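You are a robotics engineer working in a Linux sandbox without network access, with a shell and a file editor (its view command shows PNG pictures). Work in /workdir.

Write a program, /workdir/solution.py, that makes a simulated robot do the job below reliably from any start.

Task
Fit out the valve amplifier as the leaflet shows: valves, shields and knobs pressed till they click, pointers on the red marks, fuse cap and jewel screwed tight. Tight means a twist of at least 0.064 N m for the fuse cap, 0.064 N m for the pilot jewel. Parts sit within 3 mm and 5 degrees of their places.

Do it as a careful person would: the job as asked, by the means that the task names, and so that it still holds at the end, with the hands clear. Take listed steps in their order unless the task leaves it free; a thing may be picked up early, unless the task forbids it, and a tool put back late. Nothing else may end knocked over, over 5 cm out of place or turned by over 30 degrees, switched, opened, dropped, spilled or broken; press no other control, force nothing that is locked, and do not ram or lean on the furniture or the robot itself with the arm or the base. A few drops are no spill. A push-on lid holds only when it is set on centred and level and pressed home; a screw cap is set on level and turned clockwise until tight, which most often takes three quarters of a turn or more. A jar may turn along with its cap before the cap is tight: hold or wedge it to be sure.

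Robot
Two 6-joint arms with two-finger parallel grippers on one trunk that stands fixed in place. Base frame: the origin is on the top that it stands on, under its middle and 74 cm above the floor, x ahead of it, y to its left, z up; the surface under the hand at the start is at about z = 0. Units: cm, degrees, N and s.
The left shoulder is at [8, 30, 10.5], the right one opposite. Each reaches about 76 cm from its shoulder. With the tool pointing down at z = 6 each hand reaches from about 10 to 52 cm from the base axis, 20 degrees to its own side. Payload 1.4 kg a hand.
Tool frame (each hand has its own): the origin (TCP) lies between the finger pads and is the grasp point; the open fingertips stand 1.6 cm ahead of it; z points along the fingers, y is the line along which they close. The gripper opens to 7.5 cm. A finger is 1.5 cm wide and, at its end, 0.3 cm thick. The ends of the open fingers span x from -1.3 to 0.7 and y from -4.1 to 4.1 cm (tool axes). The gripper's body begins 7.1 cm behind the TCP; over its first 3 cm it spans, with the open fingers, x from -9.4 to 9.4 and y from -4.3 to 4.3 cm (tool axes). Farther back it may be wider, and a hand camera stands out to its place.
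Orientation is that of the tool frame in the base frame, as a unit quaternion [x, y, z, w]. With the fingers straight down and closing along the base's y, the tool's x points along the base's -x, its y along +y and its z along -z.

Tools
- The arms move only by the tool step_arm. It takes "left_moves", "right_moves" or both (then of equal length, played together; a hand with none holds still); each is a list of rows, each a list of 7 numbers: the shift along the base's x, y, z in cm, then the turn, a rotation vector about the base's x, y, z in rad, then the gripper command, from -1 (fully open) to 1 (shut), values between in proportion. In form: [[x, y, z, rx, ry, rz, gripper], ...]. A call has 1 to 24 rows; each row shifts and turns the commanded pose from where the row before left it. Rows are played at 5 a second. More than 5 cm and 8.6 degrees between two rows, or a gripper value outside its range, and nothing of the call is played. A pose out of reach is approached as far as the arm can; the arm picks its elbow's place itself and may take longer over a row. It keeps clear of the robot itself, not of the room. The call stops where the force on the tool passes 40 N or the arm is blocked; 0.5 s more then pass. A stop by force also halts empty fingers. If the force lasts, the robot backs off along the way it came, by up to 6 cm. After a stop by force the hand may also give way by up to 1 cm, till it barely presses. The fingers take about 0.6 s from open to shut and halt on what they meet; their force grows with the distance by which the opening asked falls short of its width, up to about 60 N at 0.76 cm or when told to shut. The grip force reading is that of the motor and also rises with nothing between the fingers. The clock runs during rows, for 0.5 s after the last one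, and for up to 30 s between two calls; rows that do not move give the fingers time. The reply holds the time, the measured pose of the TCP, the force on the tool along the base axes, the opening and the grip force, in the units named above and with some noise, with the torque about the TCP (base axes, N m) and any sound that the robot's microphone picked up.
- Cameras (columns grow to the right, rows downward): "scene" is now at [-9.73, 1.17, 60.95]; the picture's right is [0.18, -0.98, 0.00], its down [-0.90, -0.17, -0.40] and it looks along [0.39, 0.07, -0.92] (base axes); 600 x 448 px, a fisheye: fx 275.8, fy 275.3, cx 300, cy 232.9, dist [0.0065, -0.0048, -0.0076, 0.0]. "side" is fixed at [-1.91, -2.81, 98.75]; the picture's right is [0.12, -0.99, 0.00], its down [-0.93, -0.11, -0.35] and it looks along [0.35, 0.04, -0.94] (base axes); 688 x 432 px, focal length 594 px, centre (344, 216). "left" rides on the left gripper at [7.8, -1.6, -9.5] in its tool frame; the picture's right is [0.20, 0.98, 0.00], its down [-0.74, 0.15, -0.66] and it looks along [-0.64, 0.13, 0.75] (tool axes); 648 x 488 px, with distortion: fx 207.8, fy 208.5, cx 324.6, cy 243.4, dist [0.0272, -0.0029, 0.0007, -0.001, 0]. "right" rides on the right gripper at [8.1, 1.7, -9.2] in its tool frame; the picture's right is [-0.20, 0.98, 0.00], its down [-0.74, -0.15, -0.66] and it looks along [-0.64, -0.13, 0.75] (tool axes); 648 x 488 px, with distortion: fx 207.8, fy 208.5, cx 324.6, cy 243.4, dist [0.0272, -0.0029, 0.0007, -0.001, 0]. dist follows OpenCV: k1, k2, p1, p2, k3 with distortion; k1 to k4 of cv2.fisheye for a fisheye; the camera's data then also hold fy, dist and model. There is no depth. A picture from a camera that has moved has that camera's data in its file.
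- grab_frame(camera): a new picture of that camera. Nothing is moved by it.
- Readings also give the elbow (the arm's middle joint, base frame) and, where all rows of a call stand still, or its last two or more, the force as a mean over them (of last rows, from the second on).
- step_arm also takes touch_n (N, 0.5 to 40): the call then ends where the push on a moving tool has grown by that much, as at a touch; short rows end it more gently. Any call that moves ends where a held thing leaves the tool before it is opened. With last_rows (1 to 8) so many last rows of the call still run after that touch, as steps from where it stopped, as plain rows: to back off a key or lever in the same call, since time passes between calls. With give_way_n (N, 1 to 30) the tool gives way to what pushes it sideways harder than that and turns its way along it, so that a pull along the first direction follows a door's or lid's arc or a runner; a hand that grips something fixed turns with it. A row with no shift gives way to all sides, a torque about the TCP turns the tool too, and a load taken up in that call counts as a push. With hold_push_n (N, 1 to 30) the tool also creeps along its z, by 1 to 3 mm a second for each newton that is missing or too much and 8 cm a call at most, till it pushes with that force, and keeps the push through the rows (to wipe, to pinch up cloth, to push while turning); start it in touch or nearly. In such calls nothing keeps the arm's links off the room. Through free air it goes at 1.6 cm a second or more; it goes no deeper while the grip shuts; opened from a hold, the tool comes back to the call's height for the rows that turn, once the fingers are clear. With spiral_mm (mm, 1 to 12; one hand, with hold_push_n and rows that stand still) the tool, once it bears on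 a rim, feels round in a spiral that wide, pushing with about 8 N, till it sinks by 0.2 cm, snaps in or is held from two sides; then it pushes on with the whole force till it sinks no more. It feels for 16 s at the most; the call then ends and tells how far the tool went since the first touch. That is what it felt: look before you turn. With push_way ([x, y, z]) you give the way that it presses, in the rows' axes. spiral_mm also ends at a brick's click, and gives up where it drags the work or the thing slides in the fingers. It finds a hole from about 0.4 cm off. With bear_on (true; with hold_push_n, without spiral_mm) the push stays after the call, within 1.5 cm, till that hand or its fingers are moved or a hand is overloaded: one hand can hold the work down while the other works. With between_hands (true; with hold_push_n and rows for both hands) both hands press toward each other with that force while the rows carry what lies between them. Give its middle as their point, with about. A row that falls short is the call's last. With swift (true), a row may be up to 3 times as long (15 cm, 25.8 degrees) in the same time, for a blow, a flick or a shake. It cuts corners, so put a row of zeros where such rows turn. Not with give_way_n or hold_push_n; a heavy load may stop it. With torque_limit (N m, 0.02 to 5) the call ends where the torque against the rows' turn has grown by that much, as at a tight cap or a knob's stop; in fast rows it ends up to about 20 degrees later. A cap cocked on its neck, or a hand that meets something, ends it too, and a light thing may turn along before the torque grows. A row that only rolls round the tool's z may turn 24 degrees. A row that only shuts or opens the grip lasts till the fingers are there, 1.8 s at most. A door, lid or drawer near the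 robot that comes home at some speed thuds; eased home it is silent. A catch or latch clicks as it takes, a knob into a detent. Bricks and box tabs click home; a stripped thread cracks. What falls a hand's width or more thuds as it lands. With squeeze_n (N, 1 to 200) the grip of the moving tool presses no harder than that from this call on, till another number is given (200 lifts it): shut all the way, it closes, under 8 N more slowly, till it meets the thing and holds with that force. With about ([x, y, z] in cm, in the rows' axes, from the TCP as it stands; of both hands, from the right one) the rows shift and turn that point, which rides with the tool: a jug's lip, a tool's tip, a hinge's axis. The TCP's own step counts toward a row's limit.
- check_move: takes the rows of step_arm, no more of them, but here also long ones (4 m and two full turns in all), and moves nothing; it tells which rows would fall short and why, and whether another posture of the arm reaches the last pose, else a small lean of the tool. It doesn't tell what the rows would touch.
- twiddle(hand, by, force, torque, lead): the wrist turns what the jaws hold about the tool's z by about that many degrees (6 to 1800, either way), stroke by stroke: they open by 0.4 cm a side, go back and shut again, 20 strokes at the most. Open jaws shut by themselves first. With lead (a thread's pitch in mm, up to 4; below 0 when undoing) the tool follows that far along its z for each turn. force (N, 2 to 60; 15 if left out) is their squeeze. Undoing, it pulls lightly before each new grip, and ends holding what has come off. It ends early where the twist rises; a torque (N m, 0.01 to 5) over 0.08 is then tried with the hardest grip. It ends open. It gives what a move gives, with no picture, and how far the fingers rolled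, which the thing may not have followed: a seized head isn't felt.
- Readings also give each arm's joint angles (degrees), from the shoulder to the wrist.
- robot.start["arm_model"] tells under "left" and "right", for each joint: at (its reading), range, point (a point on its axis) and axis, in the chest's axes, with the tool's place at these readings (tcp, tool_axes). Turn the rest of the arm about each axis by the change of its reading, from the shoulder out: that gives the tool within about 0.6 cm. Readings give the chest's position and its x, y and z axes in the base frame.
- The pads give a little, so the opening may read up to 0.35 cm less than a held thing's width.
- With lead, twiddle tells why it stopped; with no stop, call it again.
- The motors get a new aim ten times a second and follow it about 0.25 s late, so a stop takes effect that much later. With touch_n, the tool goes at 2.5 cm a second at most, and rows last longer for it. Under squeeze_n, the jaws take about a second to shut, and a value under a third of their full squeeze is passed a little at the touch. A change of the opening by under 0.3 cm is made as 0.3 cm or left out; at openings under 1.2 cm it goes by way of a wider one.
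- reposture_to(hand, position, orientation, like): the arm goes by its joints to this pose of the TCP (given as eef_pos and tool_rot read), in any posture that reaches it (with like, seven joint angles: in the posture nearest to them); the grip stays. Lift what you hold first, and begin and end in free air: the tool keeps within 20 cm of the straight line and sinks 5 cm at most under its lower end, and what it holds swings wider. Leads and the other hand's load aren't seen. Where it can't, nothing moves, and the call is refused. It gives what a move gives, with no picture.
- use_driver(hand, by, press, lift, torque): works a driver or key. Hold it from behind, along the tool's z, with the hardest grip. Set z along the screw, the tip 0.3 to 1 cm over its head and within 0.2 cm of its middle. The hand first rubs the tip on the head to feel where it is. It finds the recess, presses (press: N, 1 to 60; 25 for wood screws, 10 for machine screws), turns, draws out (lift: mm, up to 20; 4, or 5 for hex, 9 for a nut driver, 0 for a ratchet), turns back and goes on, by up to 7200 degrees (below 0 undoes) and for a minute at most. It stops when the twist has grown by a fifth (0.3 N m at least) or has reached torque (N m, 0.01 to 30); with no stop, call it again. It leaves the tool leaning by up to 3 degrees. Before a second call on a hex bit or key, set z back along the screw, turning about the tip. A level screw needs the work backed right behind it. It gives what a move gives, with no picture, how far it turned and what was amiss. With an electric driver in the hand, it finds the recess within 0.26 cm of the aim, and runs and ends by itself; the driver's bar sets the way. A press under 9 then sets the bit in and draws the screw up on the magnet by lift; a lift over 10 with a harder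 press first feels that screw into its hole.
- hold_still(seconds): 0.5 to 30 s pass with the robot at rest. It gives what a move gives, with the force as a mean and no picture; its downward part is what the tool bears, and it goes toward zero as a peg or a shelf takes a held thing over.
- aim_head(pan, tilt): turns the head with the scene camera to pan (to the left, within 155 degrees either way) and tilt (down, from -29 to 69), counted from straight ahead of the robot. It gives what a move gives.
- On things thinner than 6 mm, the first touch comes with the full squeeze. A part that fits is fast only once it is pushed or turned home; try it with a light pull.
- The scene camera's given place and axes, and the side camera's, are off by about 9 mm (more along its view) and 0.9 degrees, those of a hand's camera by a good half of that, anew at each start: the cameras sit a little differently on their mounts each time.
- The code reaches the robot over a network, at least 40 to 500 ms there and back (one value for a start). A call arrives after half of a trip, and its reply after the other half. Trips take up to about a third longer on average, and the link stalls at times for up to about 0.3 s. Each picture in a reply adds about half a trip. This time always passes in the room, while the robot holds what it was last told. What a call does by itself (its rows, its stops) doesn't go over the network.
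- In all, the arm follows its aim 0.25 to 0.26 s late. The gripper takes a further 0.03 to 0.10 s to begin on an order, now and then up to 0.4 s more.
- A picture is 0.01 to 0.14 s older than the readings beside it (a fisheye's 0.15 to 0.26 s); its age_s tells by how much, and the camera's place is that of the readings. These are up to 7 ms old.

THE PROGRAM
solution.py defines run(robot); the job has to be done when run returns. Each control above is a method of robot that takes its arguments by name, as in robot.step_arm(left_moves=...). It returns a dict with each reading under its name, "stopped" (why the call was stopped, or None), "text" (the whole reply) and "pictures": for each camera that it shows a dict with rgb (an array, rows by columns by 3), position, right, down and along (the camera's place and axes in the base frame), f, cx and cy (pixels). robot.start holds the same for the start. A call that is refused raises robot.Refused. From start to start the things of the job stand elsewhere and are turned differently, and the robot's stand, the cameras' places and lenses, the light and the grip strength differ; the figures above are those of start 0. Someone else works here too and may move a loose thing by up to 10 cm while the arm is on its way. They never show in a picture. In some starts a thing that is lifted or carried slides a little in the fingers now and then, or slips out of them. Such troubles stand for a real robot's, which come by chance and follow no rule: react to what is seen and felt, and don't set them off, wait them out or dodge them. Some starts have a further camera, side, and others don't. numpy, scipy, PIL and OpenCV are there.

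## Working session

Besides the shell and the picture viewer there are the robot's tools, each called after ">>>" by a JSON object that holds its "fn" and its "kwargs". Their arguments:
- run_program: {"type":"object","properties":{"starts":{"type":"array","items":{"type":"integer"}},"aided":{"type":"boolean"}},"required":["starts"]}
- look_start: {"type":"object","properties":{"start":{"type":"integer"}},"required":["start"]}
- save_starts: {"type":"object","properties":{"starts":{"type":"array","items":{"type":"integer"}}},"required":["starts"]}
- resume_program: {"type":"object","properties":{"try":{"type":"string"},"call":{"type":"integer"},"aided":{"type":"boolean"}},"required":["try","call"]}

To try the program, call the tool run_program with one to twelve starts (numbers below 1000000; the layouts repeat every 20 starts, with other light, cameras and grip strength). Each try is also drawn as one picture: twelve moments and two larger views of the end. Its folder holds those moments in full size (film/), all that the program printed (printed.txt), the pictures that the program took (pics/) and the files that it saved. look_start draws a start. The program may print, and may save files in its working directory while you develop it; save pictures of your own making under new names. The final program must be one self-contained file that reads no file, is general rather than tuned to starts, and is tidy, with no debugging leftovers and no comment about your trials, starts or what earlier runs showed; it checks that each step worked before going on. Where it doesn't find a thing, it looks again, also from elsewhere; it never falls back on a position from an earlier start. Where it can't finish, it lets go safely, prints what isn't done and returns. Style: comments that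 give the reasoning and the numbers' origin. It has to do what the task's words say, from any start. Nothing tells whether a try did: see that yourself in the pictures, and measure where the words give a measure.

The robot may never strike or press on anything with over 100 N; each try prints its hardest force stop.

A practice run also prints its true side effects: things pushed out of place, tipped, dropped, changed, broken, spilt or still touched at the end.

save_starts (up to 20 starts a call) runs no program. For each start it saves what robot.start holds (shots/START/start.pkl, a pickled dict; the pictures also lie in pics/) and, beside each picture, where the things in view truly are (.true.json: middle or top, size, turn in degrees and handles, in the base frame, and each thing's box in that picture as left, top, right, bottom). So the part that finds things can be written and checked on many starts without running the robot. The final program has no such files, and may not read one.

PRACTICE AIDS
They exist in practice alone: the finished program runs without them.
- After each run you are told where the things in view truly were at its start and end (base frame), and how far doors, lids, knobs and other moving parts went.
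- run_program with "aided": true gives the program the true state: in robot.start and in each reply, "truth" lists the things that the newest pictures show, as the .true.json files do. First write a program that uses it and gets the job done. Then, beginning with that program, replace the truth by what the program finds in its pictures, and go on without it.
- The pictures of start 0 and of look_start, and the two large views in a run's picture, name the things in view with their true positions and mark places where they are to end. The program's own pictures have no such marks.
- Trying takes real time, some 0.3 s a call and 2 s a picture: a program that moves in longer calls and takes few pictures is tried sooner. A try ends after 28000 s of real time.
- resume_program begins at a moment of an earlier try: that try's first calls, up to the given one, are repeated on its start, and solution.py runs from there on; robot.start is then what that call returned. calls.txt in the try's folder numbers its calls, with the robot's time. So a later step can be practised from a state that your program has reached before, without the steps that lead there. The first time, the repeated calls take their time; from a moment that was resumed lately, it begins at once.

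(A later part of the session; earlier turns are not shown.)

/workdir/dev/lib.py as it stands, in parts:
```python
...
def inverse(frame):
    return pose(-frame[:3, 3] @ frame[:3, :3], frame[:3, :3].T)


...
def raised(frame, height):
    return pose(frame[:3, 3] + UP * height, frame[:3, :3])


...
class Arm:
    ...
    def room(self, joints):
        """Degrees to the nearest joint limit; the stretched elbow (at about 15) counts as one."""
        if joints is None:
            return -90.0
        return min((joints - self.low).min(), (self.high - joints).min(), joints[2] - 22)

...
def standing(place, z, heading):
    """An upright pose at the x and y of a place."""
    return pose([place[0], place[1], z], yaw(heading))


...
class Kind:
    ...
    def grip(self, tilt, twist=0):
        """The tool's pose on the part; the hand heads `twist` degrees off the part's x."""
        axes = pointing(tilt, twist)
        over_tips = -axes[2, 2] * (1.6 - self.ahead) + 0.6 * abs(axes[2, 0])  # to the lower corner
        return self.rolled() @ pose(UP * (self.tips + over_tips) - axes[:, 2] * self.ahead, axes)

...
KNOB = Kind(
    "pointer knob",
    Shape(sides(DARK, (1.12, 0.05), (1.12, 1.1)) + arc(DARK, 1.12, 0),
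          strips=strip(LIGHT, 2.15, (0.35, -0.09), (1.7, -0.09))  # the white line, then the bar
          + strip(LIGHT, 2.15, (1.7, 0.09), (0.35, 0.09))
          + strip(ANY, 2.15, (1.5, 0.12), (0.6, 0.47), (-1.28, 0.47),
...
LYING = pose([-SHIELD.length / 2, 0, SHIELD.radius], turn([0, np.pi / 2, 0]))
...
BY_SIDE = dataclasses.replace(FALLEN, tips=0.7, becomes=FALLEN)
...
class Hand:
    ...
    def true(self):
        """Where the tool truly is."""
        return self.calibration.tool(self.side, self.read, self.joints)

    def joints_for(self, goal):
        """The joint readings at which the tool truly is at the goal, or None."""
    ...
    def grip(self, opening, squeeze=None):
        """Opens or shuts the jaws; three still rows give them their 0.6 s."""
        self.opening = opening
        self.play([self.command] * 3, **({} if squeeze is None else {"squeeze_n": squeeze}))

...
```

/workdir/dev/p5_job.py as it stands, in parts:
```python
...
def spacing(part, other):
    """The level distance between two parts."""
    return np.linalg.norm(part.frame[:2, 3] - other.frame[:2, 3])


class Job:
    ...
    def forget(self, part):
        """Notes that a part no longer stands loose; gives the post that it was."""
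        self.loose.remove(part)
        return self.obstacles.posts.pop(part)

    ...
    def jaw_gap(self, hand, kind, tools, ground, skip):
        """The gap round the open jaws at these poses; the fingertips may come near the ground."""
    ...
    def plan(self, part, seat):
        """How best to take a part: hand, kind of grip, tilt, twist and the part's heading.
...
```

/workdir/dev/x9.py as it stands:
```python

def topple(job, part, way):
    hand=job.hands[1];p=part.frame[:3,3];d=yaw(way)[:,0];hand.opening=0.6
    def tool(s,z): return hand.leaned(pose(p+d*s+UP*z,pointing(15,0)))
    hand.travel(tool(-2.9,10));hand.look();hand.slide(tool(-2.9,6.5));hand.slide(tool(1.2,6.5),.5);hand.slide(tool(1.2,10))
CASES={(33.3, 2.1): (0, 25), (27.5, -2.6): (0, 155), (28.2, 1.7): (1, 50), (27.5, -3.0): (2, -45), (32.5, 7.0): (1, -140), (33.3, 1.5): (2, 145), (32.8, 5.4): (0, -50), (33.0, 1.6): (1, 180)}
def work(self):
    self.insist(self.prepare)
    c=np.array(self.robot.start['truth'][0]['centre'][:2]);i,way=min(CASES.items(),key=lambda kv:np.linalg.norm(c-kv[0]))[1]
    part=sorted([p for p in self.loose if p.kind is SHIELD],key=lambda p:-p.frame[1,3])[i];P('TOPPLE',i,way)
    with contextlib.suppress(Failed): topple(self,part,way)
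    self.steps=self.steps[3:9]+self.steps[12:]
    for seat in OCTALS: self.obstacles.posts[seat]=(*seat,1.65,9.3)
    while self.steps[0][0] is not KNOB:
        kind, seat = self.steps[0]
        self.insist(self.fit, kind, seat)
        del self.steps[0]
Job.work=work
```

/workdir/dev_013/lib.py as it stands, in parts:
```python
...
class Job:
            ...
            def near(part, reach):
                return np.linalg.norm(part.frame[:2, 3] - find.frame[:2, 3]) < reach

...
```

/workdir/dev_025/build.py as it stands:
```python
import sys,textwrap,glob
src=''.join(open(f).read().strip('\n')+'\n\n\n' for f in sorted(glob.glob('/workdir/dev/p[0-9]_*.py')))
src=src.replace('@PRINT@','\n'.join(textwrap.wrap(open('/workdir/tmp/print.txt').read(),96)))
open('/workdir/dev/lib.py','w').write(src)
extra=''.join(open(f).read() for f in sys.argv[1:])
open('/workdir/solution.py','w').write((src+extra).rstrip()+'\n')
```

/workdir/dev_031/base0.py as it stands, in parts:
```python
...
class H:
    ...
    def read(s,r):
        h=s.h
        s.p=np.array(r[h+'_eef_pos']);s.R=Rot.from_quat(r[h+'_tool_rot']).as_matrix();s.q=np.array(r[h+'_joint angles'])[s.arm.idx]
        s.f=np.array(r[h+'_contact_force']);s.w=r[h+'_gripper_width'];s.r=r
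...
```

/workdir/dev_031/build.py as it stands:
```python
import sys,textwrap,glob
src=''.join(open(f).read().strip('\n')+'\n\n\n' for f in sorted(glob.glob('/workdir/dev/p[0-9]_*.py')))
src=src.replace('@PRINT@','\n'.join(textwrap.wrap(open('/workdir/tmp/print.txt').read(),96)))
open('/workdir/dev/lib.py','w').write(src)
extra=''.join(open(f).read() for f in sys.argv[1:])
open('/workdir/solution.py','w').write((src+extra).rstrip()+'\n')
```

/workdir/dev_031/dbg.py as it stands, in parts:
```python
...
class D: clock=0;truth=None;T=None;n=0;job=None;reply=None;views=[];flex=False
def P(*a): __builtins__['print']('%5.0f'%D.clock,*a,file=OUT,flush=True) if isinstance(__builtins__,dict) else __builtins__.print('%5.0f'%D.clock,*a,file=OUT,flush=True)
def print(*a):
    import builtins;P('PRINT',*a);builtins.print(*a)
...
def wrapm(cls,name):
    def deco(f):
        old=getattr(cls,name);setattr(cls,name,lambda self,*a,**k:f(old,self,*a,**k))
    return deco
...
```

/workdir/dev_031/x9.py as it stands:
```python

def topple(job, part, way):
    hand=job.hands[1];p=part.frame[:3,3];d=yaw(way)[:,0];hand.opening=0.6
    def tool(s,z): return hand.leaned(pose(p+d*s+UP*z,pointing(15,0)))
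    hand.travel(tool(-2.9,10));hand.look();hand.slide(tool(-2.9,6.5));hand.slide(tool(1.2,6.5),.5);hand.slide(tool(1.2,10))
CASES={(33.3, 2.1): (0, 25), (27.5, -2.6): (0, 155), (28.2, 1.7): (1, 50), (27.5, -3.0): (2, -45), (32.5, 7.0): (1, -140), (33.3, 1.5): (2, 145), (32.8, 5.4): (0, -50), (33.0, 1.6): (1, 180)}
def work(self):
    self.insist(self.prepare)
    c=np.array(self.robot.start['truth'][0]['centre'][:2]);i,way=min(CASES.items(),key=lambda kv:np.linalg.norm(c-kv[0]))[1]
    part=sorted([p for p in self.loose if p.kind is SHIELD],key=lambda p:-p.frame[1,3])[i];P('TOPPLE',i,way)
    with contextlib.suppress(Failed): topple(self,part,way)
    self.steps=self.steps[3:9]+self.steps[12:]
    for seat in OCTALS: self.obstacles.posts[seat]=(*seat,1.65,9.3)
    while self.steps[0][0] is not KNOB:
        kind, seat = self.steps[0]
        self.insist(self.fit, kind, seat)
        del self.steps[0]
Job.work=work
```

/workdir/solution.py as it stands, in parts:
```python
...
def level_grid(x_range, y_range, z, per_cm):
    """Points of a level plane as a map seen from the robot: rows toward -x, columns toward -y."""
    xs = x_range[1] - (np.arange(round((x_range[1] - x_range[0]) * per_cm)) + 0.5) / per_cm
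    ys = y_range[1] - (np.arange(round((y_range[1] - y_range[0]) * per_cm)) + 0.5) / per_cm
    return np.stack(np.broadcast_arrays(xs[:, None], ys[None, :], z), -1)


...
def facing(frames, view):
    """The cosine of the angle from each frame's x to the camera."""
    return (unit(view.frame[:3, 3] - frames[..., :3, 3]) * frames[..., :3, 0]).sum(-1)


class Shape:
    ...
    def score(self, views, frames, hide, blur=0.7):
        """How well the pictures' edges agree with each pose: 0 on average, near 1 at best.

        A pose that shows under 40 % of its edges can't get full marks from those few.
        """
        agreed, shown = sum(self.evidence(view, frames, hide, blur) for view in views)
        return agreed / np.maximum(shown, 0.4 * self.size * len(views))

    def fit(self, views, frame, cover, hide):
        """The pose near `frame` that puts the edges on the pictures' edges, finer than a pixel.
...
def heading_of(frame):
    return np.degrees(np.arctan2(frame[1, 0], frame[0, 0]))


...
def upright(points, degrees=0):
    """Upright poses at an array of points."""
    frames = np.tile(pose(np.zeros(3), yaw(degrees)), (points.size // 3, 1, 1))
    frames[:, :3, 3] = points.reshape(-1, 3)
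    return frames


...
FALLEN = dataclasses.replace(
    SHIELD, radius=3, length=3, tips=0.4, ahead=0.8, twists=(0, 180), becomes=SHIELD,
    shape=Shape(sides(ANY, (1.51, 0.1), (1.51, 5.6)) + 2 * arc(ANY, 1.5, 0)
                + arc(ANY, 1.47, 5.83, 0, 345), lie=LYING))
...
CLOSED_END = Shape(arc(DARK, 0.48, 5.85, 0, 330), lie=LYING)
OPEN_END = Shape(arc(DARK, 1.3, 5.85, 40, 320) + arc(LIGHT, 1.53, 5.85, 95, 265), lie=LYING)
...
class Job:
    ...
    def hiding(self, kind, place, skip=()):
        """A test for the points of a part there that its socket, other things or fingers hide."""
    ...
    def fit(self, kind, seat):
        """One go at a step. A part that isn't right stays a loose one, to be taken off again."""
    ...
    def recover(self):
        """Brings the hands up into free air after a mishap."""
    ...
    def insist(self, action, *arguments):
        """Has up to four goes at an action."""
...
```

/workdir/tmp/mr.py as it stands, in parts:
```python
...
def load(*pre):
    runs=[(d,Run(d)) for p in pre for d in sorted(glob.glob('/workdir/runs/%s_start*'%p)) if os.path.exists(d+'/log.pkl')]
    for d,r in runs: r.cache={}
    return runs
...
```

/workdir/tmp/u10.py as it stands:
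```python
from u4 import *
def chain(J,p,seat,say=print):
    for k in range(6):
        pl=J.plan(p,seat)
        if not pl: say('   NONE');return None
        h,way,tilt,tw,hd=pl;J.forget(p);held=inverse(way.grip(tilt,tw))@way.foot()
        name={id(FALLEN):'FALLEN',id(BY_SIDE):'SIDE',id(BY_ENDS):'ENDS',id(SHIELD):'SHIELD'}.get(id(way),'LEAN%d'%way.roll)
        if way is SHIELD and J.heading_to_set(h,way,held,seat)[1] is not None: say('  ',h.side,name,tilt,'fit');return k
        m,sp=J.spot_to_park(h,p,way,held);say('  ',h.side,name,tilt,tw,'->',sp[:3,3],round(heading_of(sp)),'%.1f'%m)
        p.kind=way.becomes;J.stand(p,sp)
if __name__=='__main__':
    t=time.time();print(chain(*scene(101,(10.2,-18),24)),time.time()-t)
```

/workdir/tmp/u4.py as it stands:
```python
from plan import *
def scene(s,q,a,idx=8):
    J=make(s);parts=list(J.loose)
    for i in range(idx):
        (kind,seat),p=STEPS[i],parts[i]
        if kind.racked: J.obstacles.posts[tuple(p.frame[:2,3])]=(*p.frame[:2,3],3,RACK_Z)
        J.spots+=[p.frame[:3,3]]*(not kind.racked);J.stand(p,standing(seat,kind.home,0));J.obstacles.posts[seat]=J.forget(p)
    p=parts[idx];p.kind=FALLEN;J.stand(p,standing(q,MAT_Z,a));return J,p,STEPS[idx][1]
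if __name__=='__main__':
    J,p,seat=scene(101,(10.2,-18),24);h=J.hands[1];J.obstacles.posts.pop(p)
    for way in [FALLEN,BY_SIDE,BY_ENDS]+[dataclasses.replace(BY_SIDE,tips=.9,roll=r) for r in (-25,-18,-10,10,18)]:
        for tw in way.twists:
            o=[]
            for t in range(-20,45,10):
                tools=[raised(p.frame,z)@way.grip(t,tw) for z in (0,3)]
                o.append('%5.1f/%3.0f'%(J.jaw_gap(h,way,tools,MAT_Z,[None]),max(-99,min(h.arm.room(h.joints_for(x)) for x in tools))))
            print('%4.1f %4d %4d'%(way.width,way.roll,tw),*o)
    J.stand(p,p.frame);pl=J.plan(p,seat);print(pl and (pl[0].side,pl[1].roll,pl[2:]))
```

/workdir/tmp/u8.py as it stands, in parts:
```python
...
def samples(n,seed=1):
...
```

View /workdir/tmp/a.png

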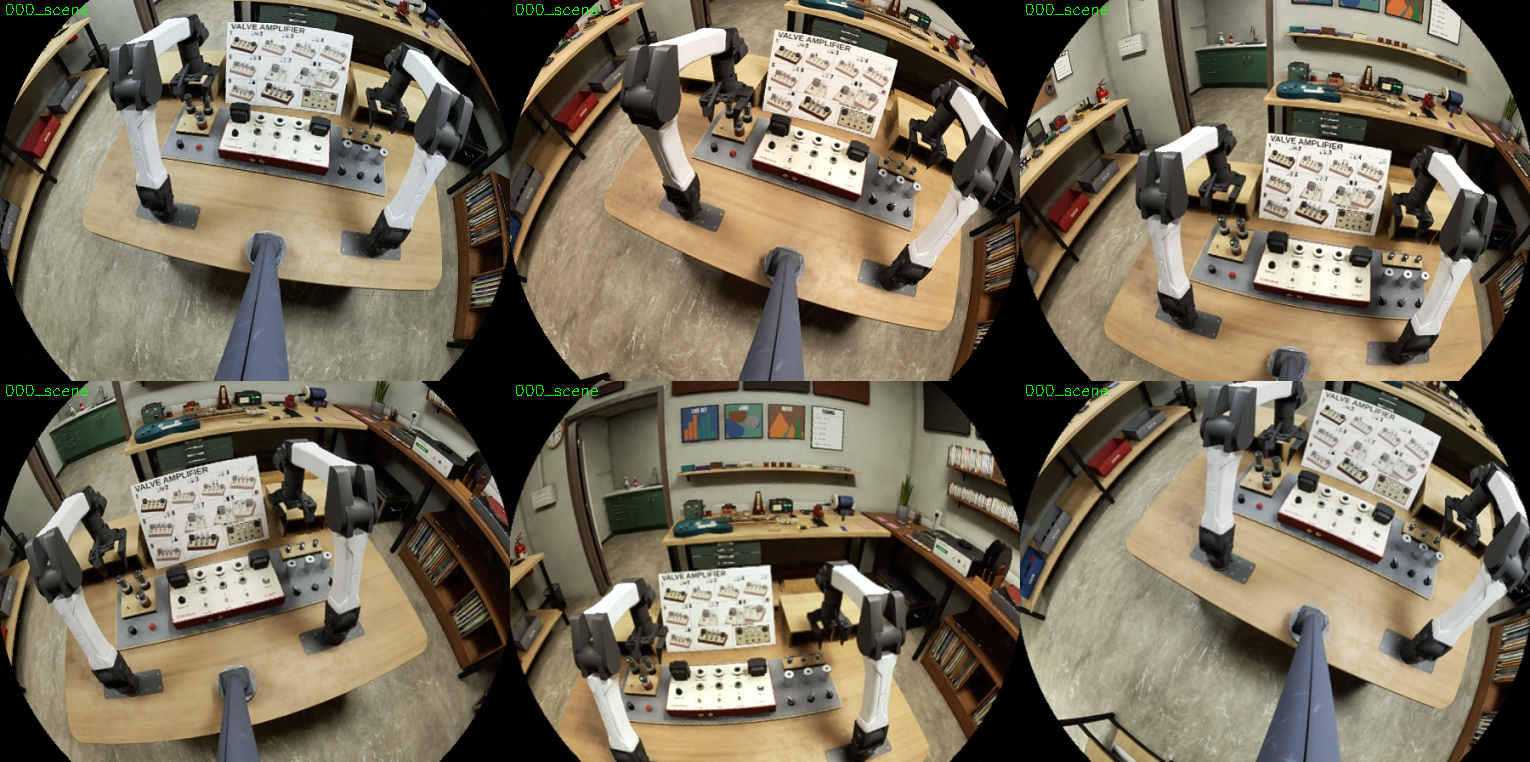

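```bash
cd /workdir/tmp && (timeout 400 python3 dry.py 0 3 -m > d1.txt &) ; timeout 400 python3 dry.py 3 6 -m > d2.txt; sleep 5; cat d1.txt d2.txt; cd /workdir; python3 - <<'EOF'
import json
for s in range(20):
    t=json.load(open(f'/workdir/shots/{s}/pics/000_side.true.json'))['things'][0] if __import__('os').path.exists(f'/workdir/shots/{s}/pics/000_side.true.json') else None
    print(s,t and t['centre'][:2],end='; ')
EOF
```

```text
ok   0 [33.3  2.1 -0.8] calls 351 parks 0 apart 1.8 preamp valve0.0 gap -1.6 preamp valve5.8 right 28s moved valve shield [  4.3 -30.1]
ok   1 [32.7  1.7  1.1] calls 350 parks 0 apart 1.7 preamp valve5.8 gap -1.6 preamp valve5.8 right 28s moved valve shield [  4.6 -18.8]
ok   2 [32.6  1.8 -0.1] calls 350 parks 0 apart 2.0 preamp valve5.8 gap -1.6 preamp valve0.0 right 28s moved valve shield [ -1.2 -30. ]
ok   3 [28.1 -3.4 -0.9] calls 371 parks 2 apart 2.0 preamp valve5.8 gap -1.6 preamp valve0.0 right 36s moved valve shield [ -1.  -25.7]
ok   4 [28.   1.6 -1.5] calls 371 parks 2 apart 2.0 preamp valve5.8 gap -1.6 preamp valve-5.8 right 37s moved valve shield [ -1.6 -35.9]
ok   5 [27.3 -3.4 -0.1] calls 366 parks 1 apart 1.5 preamp valve5.8 gap -1.6 preamp valve5.8 right 34s moved valve shield [ -1.6 -19.6]
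0 [33.3, 2.1]; 1 [32.6, 1.5]; 2 [33.0, 1.6]; 3 [32.5, 2.0]; 4 [32.5, 2.0]; 5 [27.5, -2.6]; 6 [32.5, 2.0]; 7 [28.2, 1.7]; 8 [27.5, -3.0]; 9 [32.5, 7.0]; 10 [32.5, -3.0]; 11 [33.3, 1.5]; 12 [32.8, 5.4]; 13 [32.5, 2.0]; 14 [32.6, 2.5]; 15 [32.5, 2.0]; 16 [32.5, 2.0]; 17 [32.6, 1.8]; 18 [32.5, 2.0]; 19 [32.9, 1.1]; 
```

```bash
cd /workdir/tmp && cat > v5.py <<'EOF'
from u10 import *
from u8 import samples
L=[(5,np.array([-2.1,-18.9,-5.4]),152)]+samples(59,3)
for i,(s,q,a) in enumerate(L):
    if i%2!=int(sys.argv[1]): continue
    o=[];t=time.time();k=chain(*scene(s,q,a),say=lambda *x:o.append(' '.join(map(str,x))));txt=''
    if k is None:
        J,p,seat=scene(s,q,a);near=sorted([x for x in J.loose if x.kind is KNOB],key=lambda x:spacing(x,p));d=spacing(near[0],p);J.forget(near[0]);o2=[]
        k2=chain(J,p,seat,say=lambda *x:o2.append(' '.join(map(str,x))));txt=f'{o} | without knob ({d:.1f}): {k2} {o2}'
    print(i,s,q[:2],round(a),k,txt,'%.0fs'%(time.time()-t),flush=True)
EOF
(timeout 560 python3 v5.py 0 > e0.txt &); timeout 560 python3 v5.py 1 > e1.txt; sleep 10; cat e0.txt e1.txt | sort -n | awk '{print}' | grep None | cut -c1-330; cat e0.txt e1.txt | wc -l; cat e0.txt e1.txt | grep -v None | awk '{print $(NF-1)}' | sort | uniq -c
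```

```text
2 10 [  5.2 -20.4] 52 None ['   NONE'] | without knob (11.1): None ['   NONE'] 0s
5 18 [  8.8 -18. ] 28 None ['   NONE'] | without knob (14.9): None ['   NONE'] 0s
30 8 [ -2.9 -18.8] 158 None ['   NONE'] | without knob (3.8): 2 ['   right ENDS -20 90 -> [  1.5 -27.7  -5.4] -77 1.2', '   right FALLEN -15 0 -> [-6.5  9.5  0. ] 48 1.6', '   right SHIELD 40 fit'] 6s
45 7 [ -2.5 -28.8] -115 None ['   NONE'] | without knob (3.6): 1 ['   right FALLEN -10 0 -> [-6.5  9.5  0. ] 51 0.8', '   left SHIELD 35 fit'] 10s
46 6 [ -2.6 -19.2] 153 None ['   NONE'] | without knob (3.9): 2 ['   right SIDE -20 180 -> [  1.5 -27.7  -5.4] 84 0.7', '   right FALLEN -10 0 -> [-6.5  9.5  0. ] 54 0.9', '   right SHIELD 40 fit'] 9s
47 14 [ 10.7 -17.6] 23 None ['   NONE'] | without knob (16.9): None ['   NONE'] 0s
57 17 [ -1.8 -20.8] 107 None ['   NONE'] | without knob (4.0): 2 ['   right SIDE 0 180 -> [  1.5 -27.7  -5.4] -82 1.1', '   right FALLEN -15 0 -> [-6.5  9.5  0. ] 54 1.6', '   right SHIELD 45 fit'] 12s
60
     18 1
     35 2
```

```bash
cd /workdir && python3 - <<'EOF'
s=open('dev/x9.py').read()
s=s.replace("(33.0, 1.6): (1, 180)}","(33.0, 1.6): (1, 180), (32.5, -3.0): (1, 150), (32.6, 2.5): (2, 110), (32.5, 2.0): (1, -35), (32.9, 1.1): (1, 130)}")
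s=s.replace("        self.insist(self.fit, kind, seat)\n","""        try: self.fit(kind, seat)
        except Failed as e:
            print('Trying again:', e);self.recover();self.fit(kind, seat)
""")
s+='''
@wrapm(Job,'find_top')
def _(old,self,hand,part):
    old(self,hand,part);v=D.views[-1];hide=self.hiding(FALLEN,part.frame[:3,3],[part]);near=part.frame@upright(level_grid((-.7,.7),(-.7,.7),0,10))
    P(' find_top',v.n,'eye',v.frame[:3,3],'cos %.2f'%facing(part.frame,v),'closed, open',np.array([e.score([v],near,hide).max() for e in(CLOSED_END,OPEN_END)]),'heading %.0f'%heading_of(part.frame))
'''
open('dev/x9.py','w').write(s)
EOF
python3 dev/build.py dev/dbg.py dev/x9.py && python3 -m py_compile solution.py
```

```text
(no output)
```

>>> {"fn": "run_program", "kwargs": {"starts": [0,9,10,14,3,19], "aided": true}}

```text
start 0: the program ran to its end; ended at 525 s after 256 calls; force stops 0; side effects: none; picture: runs/032_start0/film.png
truly, at the start (base frame, cm): amplifier chassis middle [33.3, 2.1, 6.4], turned -91.0 degrees; mains fuse middle [35.8, 33.1, 2.7], turned -91.0 degrees; rectifier valve middle [35.7, 26.6, 5.6], turned -91.0 degrees; power valve middle [42.3, 33.0, 6.3], turned -91.0 degrees; power valve middle [42.2, 26.5, 6.3], turned -91.0 degrees; preamp valve middle [41.9, -21.5, 3.8], turned -91.0 degrees; preamp valve middle [41.8, -26.5, 3.8], turned -91.0 degrees; preamp valve middle [41.7, -31.5, 3.8], turned -91.0 degrees; valve shield middle [34.4, -19.4, 4.0], turned -91.0 degrees; valve shield middle [34.3, -25.6, 4.0], turned -91.0 degrees; valve shield middle [34.2, -31.8, 4.0], turned -91.0 degrees; fuse cap middle [28.1, 32.2, 2.5], turned -91.0 degrees; pilot jewel middle [28.0, 25.7, 2.1], turned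 -91.0 degrees; pointer knob middle [27.4, -18.8, 2.2], turned -56.0 degrees; pointer knob middle [27.3, -25.3, 2.2], turned -141.0 degrees; pointer knob middle [27.3, -31.3, 2.2], turned -76.0 degrees
truly, at the end (base frame, cm): amplifier chassis middle [33.3, 2.1, 6.4], turned -91.0 degrees; rectifier valve middle [35.7, 26.6, 5.6], turned -91.0 degrees; power valve middle [42.3, 33.0, 6.3], turned -91.0 degrees; power valve middle [42.2, 26.5, 6.3], turned -91.0 degrees; preamp valve middle [33.0, 7.9, 9.3], turned -120.0 degrees; preamp valve middle [32.9, 2.1, 9.3], turned -86.0 degrees; preamp valve middle [32.8, -3.7, 9.3], turned -73.0 degrees; valve shield middle [33.0, 7.9, 9.4], turned -93.0 degrees; valve shield middle [32.9, 2.1, 9.4], turned -90.0 degrees; valve shield middle [32.8, -3.7, 9.4], turned -62.0 degrees; fuse cap middle [28.1, 32.2, 2.5], turned -91.0 degrees; pilot jewel middle [28.0, 25.7, 2.1], turned -91.0 degrees; pointer knob middle [27.4, -18.8, 2.2], turned -56.0 degrees; pointer knob middle [27.3, -25.3, 2.2], turned -141.0 degrees; pointer knob middle [27.3, -31.3, 2.2], turned -76.0 degrees; amplifier job board middle [34.8, 2.1, 1.5], turned -91.0 degrees
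Not done: pointer knob, pointer knob, pointer knob.

start 9: the program ran to its end; ended at 600 s after 272 calls; force stops 0; side effects: none; picture: runs/032_start9/film.png
truly, at the start (base frame, cm): amplifier chassis middle [32.5, 7.0, 6.4], turned -90.0 degrees; mains fuse middle [34.5, 38.0, 2.7], turned -90.0 degrees; rectifier valve middle [34.5, 31.5, 5.6], turned -90.0 degrees; power valve middle [41.0, 38.0, 6.3], turned -90.0 degrees; power valve middle [41.0, 31.5, 6.3], turned -90.0 degrees; preamp valve middle [41.5, -16.5, 3.8], turned -90.0 degrees; preamp valve middle [41.5, -21.5, 3.8], turned -90.0 degrees; preamp valve middle [41.5, -26.5, 3.8], turned -90.0 degrees; valve shield middle [34.0, -14.5, 4.0], turned -90.0 degrees; valve shield middle [34.0, -20.7, 4.0], turned -90.0 degrees; valve shield middle [34.0, -26.9, 4.0], turned -90.0 degrees; fuse cap middle [26.8, 37.0, 2.5], turned -90.0 degrees; pilot jewel middle [26.8, 30.5, 2.1], turned -90.0 degrees; pointer knob middle [27.0, -14.1, 2.2], turned -55.0 degrees; pointer knob middle [26.9, -20.6, 2.2], turned -140.0 degrees; pointer knob middle [27.0, -26.5, 2.2], turned -75.0 degrees
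truly, at the end (base frame, cm): amplifier chassis middle [32.5, 7.0, 6.4], turned -90.0 degrees; rectifier valve middle [34.5, 31.5, 5.6], turned -90.0 degrees; power valve middle [41.0, 38.0, 6.3], turned -90.0 degrees; power valve middle [41.0, 31.5, 6.3], turned -90.0 degrees; preamp valve middle [32.1, 12.8, 9.3], turned -92.0 degrees; preamp valve middle [32.1, 7.0, 9.3], turned -98.0 degrees; preamp valve middle [32.1, 1.2, 9.3], turned -85.0 degrees; valve shield middle [32.1, 12.8, 9.4], turned -100.0 degrees; valve shield middle [32.1, 1.2, 9.4], turned 174.0 degrees; valve shield middle [32.1, 7.0, 9.4], turned -88.0 degrees; fuse cap middle [26.8, 37.0, 2.5], turned -90.0 degrees; pilot jewel middle [26.8, 30.5, 2.1], turned -90.0 degrees; pointer knob middle [27.0, -14.1, 2.2], turned -55.0 degrees; pointer knob middle [27.0, -20.6, 2.2], turned -140.0 degrees; pointer knob middle [27.0, -26.5, 2.2], turned -75.0 degrees; amplifier job board middle [34.0, 7.0, 1.5], turned -90.0 degrees
Not done: pointer knob, pointer knob, pointer knob.

start 10: the program ran to its end; ended at 646 s after 330 calls; force stops 0; side effects: none; picture: runs/032_start10/film.png
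truly, at the start (base frame, cm): amplifier chassis middle [32.5, -3.0, 6.4], turned -90.0 degrees; mains fuse middle [34.5, 28.0, 2.7], turned -90.0 degrees; rectifier valve middle [34.5, 21.5, 5.6], turned -90.0 degrees; power valve middle [41.0, 28.0, 6.3], turned -90.0 degrees; power valve middle [41.0, 21.5, 6.3], turned -90.0 degrees; preamp valve middle [41.5, -26.5, 3.8], turned -90.0 degrees; preamp valve middle [41.5, -31.5, 3.8], turned -90.0 degrees; preamp valve middle [41.5, -36.5, 3.8], turned -90.0 degrees; valve shield middle [34.0, -24.5, 4.0], turned -90.0 degrees; valve shield middle [34.0, -30.7, 4.0], turned -90.0 degrees; valve shield middle [34.0, -36.9, 4.0], turned -90.0 degrees; fuse cap middle [26.8, 27.0, 2.5], turned -90.0 degrees; pilot jewel middle [26.8, 20.5, 2.1], turned -90.0 degrees; pointer knob middle [27.0, -24.1, 2.2], turned -55.0 degrees; pointer knob middle [26.9, -30.6, 2.2], turned -140.0 degrees; pointer knob middle [27.0, -36.5, 2.2], turned -75.0 degrees
truly, at the end (base frame, cm): amplifier chassis middle [32.5, -3.0, 6.4], turned -90.0 degrees; rectifier valve middle [34.5, 21.5, 5.6], turned -90.0 degrees; power valve middle [41.0, 28.0, 6.3], turned -90.0 degrees; power valve middle [41.0, 21.5, 6.3], turned -90.0 degrees; preamp valve middle [32.1, 2.8, 9.3], turned -76.0 degrees; preamp valve middle [32.1, -3.0, 9.3], turned -71.0 degrees; valve shield middle [32.1, 2.8, 9.4], turned -81.0 degrees; valve shield middle [32.1, -8.8, 9.4], turned -119.0 degrees; valve shield middle [32.1, -3.0, 9.4], turned -62.0 degrees; fuse cap middle [26.8, 27.0, 2.5], turned -90.0 degrees; pilot jewel middle [26.8, 20.5, 2.1], turned -90.0 degrees; pointer knob middle [27.0, -24.1, 2.2], turned -55.0 degrees; pointer knob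 middle [27.0, -30.6, 2.2], turned -140.0 degrees; pointer knob middle [27.0, -36.5, 2.2], turned -75.0 degrees; amplifier job board middle [34.0, -3.0, 1.5], turned -90.0 degrees; amplifier leaflet middle [61.6, -1.9, 13.3], turned -92.0 degrees
Trying again: the valve shield can't be brought to its seat
Not done: pointer knob, pointer knob, pointer knob.

start 14: the program ran to its end; ended at 609 s after 266 calls; force stops 0; side effects: none; picture: runs/032_start14/film.png
truly, at the start (base frame, cm): amplifier chassis middle [32.6, 2.5, 6.4], turned -90.0 degrees; mains fuse middle [34.8, 33.4, 2.7], turned -90.0 degrees; rectifier valve middle [34.7, 26.9, 5.6], turned -90.0 degrees; power valve middle [41.3, 33.4, 6.3], turned -90.0 degrees; power valve middle [41.2, 26.9, 6.3], turned -90.0 degrees; preamp valve middle [41.5, -21.1, 3.8], turned -90.0 degrees; preamp valve middle [41.4, -26.1, 3.8], turned -90.0 degrees; preamp valve middle [41.4, -31.1, 3.8], turned -90.0 degrees; valve shield middle [34.0, -19.0, 4.0], turned -90.0 degrees; valve shield middle [34.0, -25.2, 4.0], turned -90.0 degrees; valve shield middle [33.9, -31.4, 4.0], turned -90.0 degrees; fuse cap middle [27.1, 32.5, 2.5], turned -90.0 degrees; pilot jewel middle [27.0, 26.0, 2.1], turned -90.0 degrees; pointer knob middle [27.0, -18.6, 2.2], turned -55.0 degrees; pointer knob middle [26.9, -25.1, 2.2], turned -140.0 degrees; pointer knob middle [26.9, -31.0, 2.2], turned -75.0 degrees
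truly, at the end (base frame, cm): amplifier chassis middle [32.6, 2.5, 6.4], turned -90.0 degrees; rectifier valve middle [34.7, 27.0, 5.6], turned -90.0 degrees; power valve middle [41.3, 33.4, 6.3], turned -90.0 degrees; power valve middle [41.2, 26.9, 6.3], turned -90.0 degrees; preamp valve middle [32.2, 8.3, 9.3], turned -77.0 degrees; preamp valve middle [32.2, 2.5, 9.3], turned -84.0 degrees; preamp valve middle [32.1, -3.3, 9.3], turned -70.0 degrees; valve shield middle [32.2, 8.3, 9.4], turned -86.0 degrees; valve shield middle [32.2, 2.5, 9.4], turned -98.0 degrees; valve shield middle [32.2, -3.3, 9.4], turned 130.0 degrees; fuse cap middle [27.1, 32.5, 2.5], turned -90.0 degrees; pilot jewel middle [27.0, 26.0, 2.1], turned -90.0 degrees; pointer knob middle [27.0, -18.6, 2.2], turned -55.0 degrees; pointer knob middle [26.9, -25.1, 2.2], turned -140.0 degrees; pointer knob middle [27.0, -31.0, 2.2], turned -75.0 degrees; amplifier job board middle [34.1, 2.5, 1.5], turned -90.0 degrees
Not done: pointer knob, pointer knob, pointer knob.

start 3: the program ran to its end; ended at 617 s after 291 calls; force stops 1, the hardest at 40 N; side effects: none; picture: runs/032_start3/film.png
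truly, at the start (base frame, cm): amplifier chassis middle [32.5, 2.0, 6.4], turned -90.0 degrees; mains fuse middle [34.5, 33.0, 2.7], turned -90.0 degrees; rectifier valve middle [34.5, 26.5, 5.6], turned -90.0 degrees; power valve middle [41.0, 33.0, 6.3], turned -90.0 degrees; power valve middle [41.0, 26.5, 6.3], turned -90.0 degrees; preamp valve middle [41.5, -21.5, 3.8], turned -90.0 degrees; preamp valve middle [41.5, -26.5, 3.8], turned -90.0 degrees; preamp valve middle [41.5, -31.5, 3.8], turned -90.0 degrees; valve shield middle [34.0, -19.5, 4.0], turned -90.0 degrees; valve shield middle [34.0, -25.7, 4.0], turned -90.0 degrees; valve shield middle [34.0, -31.9, 4.0], turned -90.0 degrees; fuse cap middle [26.8, 32.0, 2.5], turned -90.0 degrees; pilot jewel middle [26.8, 25.5, 2.1], turned -90.0 degrees; pointer knob middle [27.0, -19.1, 2.2], turned -55.0 degrees; pointer knob middle [26.9, -25.6, 2.2], turned -140.0 degrees; pointer knob middle [27.0, -31.5, 2.2], turned -75.0 degrees
truly, at the end (base frame, cm): amplifier chassis middle [32.5, 2.0, 6.4], turned -90.0 degrees; rectifier valve middle [34.5, 26.5, 5.6], turned -90.0 degrees; power valve middle [41.0, 33.0, 6.3], turned -90.0 degrees; power valve middle [41.0, 26.5, 6.3], turned -90.0 degrees; preamp valve middle [32.1, 7.8, 9.3], turned -88.0 degrees; preamp valve middle [32.1, 2.0, 9.3], turned -86.0 degrees; preamp valve middle [32.1, -3.8, 9.3], turned -71.0 degrees; valve shield middle [32.1, 7.8, 9.4], turned -94.0 degrees; valve shield middle [32.1, -3.8, 9.4], turned -21.0 degrees; valve shield middle [32.1, 2.0, 9.4], turned -74.0 degrees; fuse cap middle [26.8, 32.0, 2.5], turned -90.0 degrees; pilot jewel middle [26.8, 25.5, 2.1], turned -90.0 degrees; pointer knob middle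 [27.0, -19.1, 2.2], turned -55.0 degrees; pointer knob middle [27.0, -25.6, 2.2], turned -140.0 degrees; pointer knob middle [27.0, -31.5, 2.2], turned -75.0 degrees; amplifier job board middle [34.0, 2.0, 1.5], turned -90.0 degrees
Not done: pointer knob, pointer knob, pointer knob.

start 19: the program ran to its end; ended at 633 s after 292 calls; force stops 0; side effects: none; picture: runs/032_start19/film.png
truly, at the start (base frame, cm): amplifier chassis middle [32.9, 1.1, 6.4], turned -89.0 degrees; mains fuse middle [34.6, 32.1, 2.7], turned -89.0 degrees; rectifier valve middle [34.6, 25.6, 5.6], turned -89.0 degrees; power valve middle [41.1, 32.2, 6.3], turned -89.0 degrees; power valve middle [41.1, 25.7, 6.3], turned -89.0 degrees; preamp valve middle [42.1, -22.3, 3.8], turned -89.0 degrees; preamp valve middle [42.1, -27.3, 3.8], turned -89.0 degrees; preamp valve middle [42.2, -32.3, 3.8], turned -89.0 degrees; valve shield middle [34.6, -20.4, 4.0], turned -89.0 degrees; valve shield middle [34.6, -26.6, 4.0], turned -89.0 degrees; valve shield middle [34.7, -32.8, 4.0], turned -89.0 degrees; fuse cap middle [26.9, 31.1, 2.5], turned -89.0 degrees; pilot jewel middle [26.9, 24.6, 2.1], turned -89.0 degrees; pointer knob middle [27.6, -20.0, 2.2], turned -54.0 degrees; pointer knob middle [27.6, -26.5, 2.2], turned -139.0 degrees; pointer knob middle [27.7, -32.5, 2.2], turned -74.0 degrees
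truly, at the end (base frame, cm): amplifier chassis middle [32.9, 1.1, 6.4], turned -89.0 degrees; rectifier valve middle [34.6, 25.6, 5.6], turned -89.0 degrees; power valve middle [41.1, 32.2, 6.3], turned -89.0 degrees; power valve middle [41.1, 25.7, 6.3], turned -89.0 degrees; preamp valve middle [32.4, 6.9, 9.3], turned -88.0 degrees; preamp valve middle [32.5, 1.1, 9.3], turned -85.0 degrees; preamp valve middle [32.5, -4.7, 9.3], turned -71.0 degrees; valve shield middle [32.4, 6.9, 9.4], turned -93.0 degrees; valve shield middle [32.5, -4.7, 9.4], turned -112.0 degrees; valve shield middle [32.5, 1.1, 9.4], turned -65.0 degrees; fuse cap middle [26.9, 31.1, 2.5], turned -89.0 degrees; pilot jewel middle [26.9, 24.6, 2.1], turned -89.0 degrees; pointer knob middle [27.6, -20.0, 2.2], turned -54.0 degrees; pointer knob middle [27.6, -26.5, 2.2], turned -139.0 degrees; pointer knob middle [27.7, -32.5, 2.2], turned -74.0 degrees; amplifier job board middle [34.4, 1.1, 1.5], turned -89.0 degrees
Not done: pointer knob, pointer knob, pointer knob.
```

```bash
cd /workdir; cp sol_025.py solution.py; for s in 0 9 10 14 3 19; do echo "== $s"; grep "TOPPLE\|find_top\|grasp .*SPARE\|set_down\|PRINT\|stopped\|refused\|out of reach" runs/032_start$s/out.txt | cut -c1-200; done; grep -v "settle x" runs/032_start3/out.txt | grep -B12 -A5 "stopped in row" | cut -c1-220
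```

```text
== 0
   76 TOPPLE 0 25
  525 PRINT Not done: pointer knob, pointer knob, pointer knob.
== 9
   74 TOPPLE 1 -140
  488  find_top 222 eye [  6.88 -17.6   10.58] cos -0.68 closed, open [0.25 0.8 ] heading -136
  488  grasp right 50 -136 SPARE 180 [ -1.64 -30.68  -5.4 ]
  516  set_down 231 [  1.57 -33.82  -5.51] 106
  600 PRINT Not done: pointer knob, pointer knob, pointer knob.
== 10
   65 TOPPLE 1 150
  433  find_top 226 eye [  7.64 -31.4    7.07] cos -0.68 closed, open [0.45 0.71] heading 152
  433  grasp right -10 152 SPARE 180 [ -1.49 -23.75  -5.4 ]
  458  set_down 235 [  1.57 -33.82  -5.5 ] 76
  470  grasp right 0 76 SPARE 180 [  1.57 -33.82  -5.5 ]
  491  set_down 248 [  1.57 -33.82  -5.5 ] 61
  501  grasp right -10 61 SPARE 180 [  1.57 -33.82  -5.5 ]
  517  set_down 260 [  1.57 -33.82  -5.5 ] 46
  526  grasp right 0 46 SPARE -90 [  1.57 -33.82  -5.5 ]
  545  set_down 273 [  1.57 -33.82  -5.5 ] 76
  557 PRINT Trying again: the valve shield can't be brought to its seat
  558  grasp right -15 76 SPARE 0 [  1.57 -33.82  -5.5 ]
  574  set_down 290 [-6.5  9.5  0. ] 50
  646 PRINT Not done: pointer knob, pointer knob, pointer knob.
== 14
   78 TOPPLE 2 110
  490  find_top 214 eye [  3.97 -49.1    4.46] cos -0.86 closed, open [0.25 0.71] heading 120
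  490  grasp right -10 120 SPARE 0 [ -1.41 -30.7   -5.4 ]
  513  set_down 222 [-6.5  9.5  0. ] 57
  608 PRINT Not done: pointer knob, pointer knob, pointer knob.
== 3
   75 TOPPLE 1 -35
  285    ! 139 step_arm ['heard: snap', 'stopped in row 2 (right hand): the force on the tool passed its limit at 40 N (the readings are from after the stop); the commanded pose is now the me']
  477  find_top 224 eye [ -8.19 -15.68   4.44] cos -0.89 closed, open [0.06 0.46] heading -52
  477  grasp right 30 -52 SPARE 0 [  3.94 -31.17  -5.4 ]
  492  set_down 232 [  1.42 -33.77  -5.48] -4
  504  grasp right -15 -4 SPARE 0 [  1.42 -33.77  -5.48]
  519  set_down 244 [-6.5  9.5  0. ] 56
  617 PRINT Not done: pointer knob, pointer knob, pointer knob.
== 19
   74 TOPPLE 1 130
  494  find_top 229 eye [  6.82 -37.94   3.98] cos -0.83 closed, open [0.37 0.76] heading 136
  494  grasp right 0 136 SPARE 180 [ -1.54 -24.71  -5.4 ]
  513  set_down 236 [  1.54 -33.72  -5.52] 84
  528  grasp right 45 84 SPARE 180 [  1.54 -33.72  -5.52]
  547  set_down 249 [  1.54 -33.72  -5.52] 85
  633 PRINT Not done: pointer knob, pointer knob, pointer knob.
  229     press 0 [-0.29 -0.05  0.12] [1.1 2.7 5.5] 1.99 1
  234    check 114 marks [15, 30] score 0.63 at [-0.4   0.02  0.1 ] moved [-0.    0.02 -0.03] tilt 0.0 yaw 0.0 | err [-0.    0.02 -0.03] tilt 1 yaw 4.0
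  234 == preamp valve (-0.4, -5.8) call 114 cpu 50
  234  grasp right 40 -3  [  9.18 -33.46  -5.4 ]
  243    sight 117 marks [0] score 0.62 at [  9.   -33.47  -5.32] moved [-0.18 -0.    0.08] tilt 0.0 yaw -2.7 | err [-0.    0.03  0.05] tilt 0 yaw 0.0
  248    sight 120 marks [0] score 0.62 at [  8.89 -33.28  -5.29] moved [-0.11  0.19  0.03] tilt 0.0 yaw -2.7 | err [-0.11  0.22  0.08] tilt 0 yaw 0.0
  255  grasped True 123 2.01
  267    measure 129 marks [11, 36] score [ 0.47  0.46  0.   -0.3   0.  ] at [-0.46 -5.84  1.64] moved [ 0.06  0.01 -0.36] tilt 0.3 yaw 15.6 | err [-0.06 -0.04  0.01] tilt 1 yaw 18.0
  275    measure 133 marks [11, 37] score [ 0.55  0.45  0.   -0.3   0.  ] at [-0.4  -5.83  1.18] moved [ 0.01  0.01 -0.01] tilt 0.5 yaw 15.8 | err [ 0.   -0.03  0.05] tilt 0 yaw 19.0
  282     press 8 [-0.57 -5.78  0.53] [-0.1 -1.2  5.8] 2.01 0
  283     press 11 [-0.5  -5.88  0.33] [ 1.3  1.7 12.5] 2.01 0
  284     press 14 [-0.68 -5.93  0.13] [-0.6 -0.6 14.8] 2.01 0
  285    ! 139 step_arm ['heard: snap', 'stopped in row 2 (right hand): the force on the tool passed its limit at 40 N (the readings are from after the stop); the commanded pose is now the me']
  286     press 17 [-0.36 -5.8   0.14] [ 0.5 -0.1 -0.1] 2.01 1
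  290    check 144 marks [11, 32] score 0.74 at [-0.4  -5.81  0.11] moved [-0.   -0.01 -0.02] tilt 0.0 yaw -0.0 | err [-0.   -0.01 -0.02] tilt 0 yaw 19.0
  290 == valve shield (-0.4, 5.8) call 144 cpu 59
  290  grasp right 40 21  [  1.48 -21.52  -5.4 ]
  296    sight 146 marks [8] score 0.74 at [  1.55 -21.41  -5.49] moved [ 0.07  0.11 -0.09] tilt 0.0 yaw 20.7 | err [ 0.05  0.09 -0.04] tilt 0 yaw 0.0
```

```bash
cd /workdir && grep "grasp right\|tilt 90" runs/032_start0/out.txt | cut -c1-120 | tail -4; cd tmp && cat > v6.py <<'EOF'
from u10 import *
chain(*scene(10,(-1.49,-23.75),152))
J,p,seat=scene(10,(1.57,-33.82),76);h=J.hands[1];J.obstacles.posts.pop(p)
for hd in range(-14,107,15):
    F=standing((1.57,-33.82),-5.5,hd);o=[]
    for t in (-20,-15,-10):
        for zs in ((0,2),(0,3)):
            tools=[raised(F,z)@FALLEN.grip(t) for z in zs]
            o.append('%5.1f/%3.0f'%(J.jaw_gap(h,FALLEN,tools,-5.5,[p]),min(h.arm.room(h.joints_for(x)) for x in tools)))
    print(hd,*o)
EOF
python3 v6.py; grep -v "settle x" ../runs/032_start10/out.txt | sed -n '/find_top/,/set_down 290/p' | cut -c1-200
```

```text
  243  grasp right 40 -2  [  9.27 -33.55  -5.4 ]
  311  grasp right 40 22  [ -1.39 -22.48  -5.4 ]
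  382  grasp right 35 10  [  1.47 -27.65  -5.4 ]
  450  grasp right 40 -3  [  1.61 -33.86  -5.4 ]
   right SIDE 0 180 -> [  1.5 -27.7  -5.4] -91 1.1
   right FALLEN -15 0 -> [-6.5  9.5  0. ] 51 1.6
   right SHIELD 45 fit
-14   0.6/  6   0.6/  4   0.8/ 11   0.8/  9   1.0/ 17   1.0/ 14
1   0.8/  6   0.8/  4   1.2/ 12   1.2/ 10   1.2/ 17   1.2/ 15
16   0.7/  8   0.7/  6   0.9/ 13   0.9/ 11   1.1/ 18   1.1/ 16
31   0.2/ 12   0.2/ 10   0.5/ 16   0.5/ 14   0.8/ 20   0.8/ 18
46   0.2/ 16   0.2/ 14   0.5/ 19   0.5/ 17   0.7/ 23   0.7/ 20
61   0.7/ 21   0.7/ 19   0.8/ 24   0.8/ 21   1.0/ 26   1.0/ 23
76   1.0/ 27   1.0/ 25   1.2/ 28   1.2/ 26   1.2/ 29   1.2/ 26
91   1.2/ 33   1.2/ 31   1.2/ 31   1.2/ 30   1.2/ 28   1.2/ 28
106   1.0/ 18   1.0/ 18   1.2/ 15   1.2/ 15   1.2/ 12   1.2/ 12
  433  find_top 226 eye [  7.64 -31.4    7.07] cos -0.68 closed, open [0.45 0.71] heading 152
  433  grasp right -10 152 SPARE 180 [ -1.49 -23.75  -5.4 ]
  445    sight 228 marks [0] score 0.59 at [ -1.54 -23.74  -5.59] moved [-0.04  0.01 -0.19] tilt 0.0 yaw 153.2 | err [ 0.06 -0.14  1.26] tilt 90 yaw 153.0
  452    sight 232 marks [0] score 0.65 at [ -1.52 -23.59  -5.58] moved [0.02 0.15 0.01] tilt 0.0 yaw 154.2 | err [0.08 0.01 1.27] tilt 90 yaw 153.0
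  458  grasped True 235 2.9
  458  set_down 235 [  1.57 -33.82  -5.5 ] 76
  470  grasp right 0 76 SPARE 180 [  1.57 -33.82  -5.5 ]
  481    sight 242 marks [0] score 0.71 at [  1.64 -33.71  -5.55] moved [ 0.07  0.11 -0.05] tilt 0.0 yaw 75.8 | err [0.04 0.19 1.29] tilt 90 yaw 76.0
  486    sight 245 marks [0] score 0.63 at [  1.67 -33.71  -5.59] moved [ 0.03 -0.   -0.04] tilt 0.0 yaw 76.1 | err [0.07 0.19 1.25] tilt 90 yaw 76.0
  491  grasped True 248 2.86
  491  set_down 248 [  1.57 -33.82  -5.5 ] 61
  501  grasp right -10 61 SPARE 180 [  1.57 -33.82  -5.5 ]
  508    sight 255 marks [0] score 0.56 at [  1.6  -33.7   -5.35] moved [0.03 0.12 0.15] tilt 0.0 yaw 60.6 | err [0.1 0.2 1.5] tilt 90 yaw 60.0
  512    sight 257 marks [0] score 0.54 at [  1.77 -33.45  -5.14] moved [0.17 0.25 0.21] tilt 0.0 yaw 60.2 | err [0.27 0.45 1.7 ] tilt 90 yaw 60.0
  517  grasped True 260 2.85
  517  set_down 260 [  1.57 -33.82  -5.5 ] 46
  526  grasp right 0 46 SPARE -90 [  1.57 -33.82  -5.5 ]
  535    sight 267 marks [0] score 0.72 at [  1.25 -33.88  -5.43] moved [-0.32 -0.07  0.06] tilt 0.0 yaw 46.9 | err [0.05 0.22 1.41] tilt 90 yaw 46.0
  540    sight 270 marks [0] score 0.63 at [  1.28 -33.94  -5.47] moved [ 0.03 -0.06 -0.03] tilt 0.0 yaw 46.7 | err [0.08 0.16 1.38] tilt 90 yaw 46.0
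  545  grasped True 273 5.78
  545  set_down 273 [  1.57 -33.82  -5.5 ] 76
  557 PRINT Trying again: the valve shield can't be brought to its seat
  557  recover 279 [(array([11.55,  8.35,  7.31]), 1.5), (array([  1.26, -33.65,  -0.21]), 6.97)]
  557    truth left [('valve shield', array([-0.4 ,  5.8 , -0.04]), 9, 0), ('valve shield', array([  1.4 , -34.  ,  -6.84]), 75, 90), ('valve shield', array([-0.4 ,  0.  , -0.04]), 28, 0)]
  557    truth right [('valve shield', array([-0.4 ,  5.8 , -0.04]), 9, 0), ('valve shield', array([  1.4 , -34.  ,  -6.84]), 75, 90), ('valve shield', array([-0.4 ,  0.  , -0.04]), 28, 0)]
  557    truth scene [('valve shield', array([-0.4 ,  5.8 , -0.04]), 9, 0), ('valve shield', array([  1.4 , -34.  ,  -6.84]), 75, 90), ('valve shield', array([-0.4 ,  0.  , -0.04]), 28, 0)]
  558 == valve shield (-0.4, -5.8) call 283 cpu 289
  558  grasp right -15 76 SPARE 0 [  1.57 -33.82  -5.5 ]
  565    sight 285 marks [18] score 0.6 at [  1.43 -33.84  -5.69] moved [-0.14 -0.02 -0.19] tilt 0.0 yaw 74.5 | err [0.03 0.16 1.16] tilt 90 yaw 75.0
  568    sight 287 marks [15] score 0.64 at [  1.44 -33.86  -5.67] moved [ 0.   -0.02  0.02] tilt 0.0 yaw 74.9 | err [0.04 0.14 1.18] tilt 90 yaw 75.0
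  574  grasped True 290 2.88
  574  set_down 290 [-6.5  9.5  0. ] 50
```

```bash
cd /workdir/tmp && cat > v7.py <<'EOF'
from u10 import *
J,p,seat=scene(10,(1.57,-33.82),76);h=J.hands[1];home=h.joints.copy();print(h.arm.low,h.arm.high,home)
far=h.joints_for(raised(p.frame,4)@BY_SIDE.grip(-10,180));print('far',far)
goal=standing((-6.5,9.5),0,50)@inverse(inverse(FALLEN.grip(-15))@LYING)
for seed in (home,far):
    h.joints=seed;print(h.joints_for(goal),h.joints_for(p.frame@FALLEN.grip(-15)))
    pl=J.plan(p,seat);print(pl[1] is FALLEN,pl[2:])
EOF
python3 v7.py
```

```text
[-148.  -88.    2.  -88.    2. -118.] [173. 118. 175.  88. 178. 118.] [ 0.5 26.  73.2 83.1 89.6  0.8]
far [-28.    7.9 110.   64.6  80.3  75.8]
[ 67.8  -3.2 148.3 -39.4 107.2   4.8] [  3.2  13.1 115.7  55.7 104.3 -72.2]
True (-15, 0, np.float64(76.0))
[ 67.8  -3.2 148.3 -39.4 107.2   4.8] [  3.2  13.1 115.7  55.7 104.3 287.8]
True (45, 180, np.float64(76.0))
```

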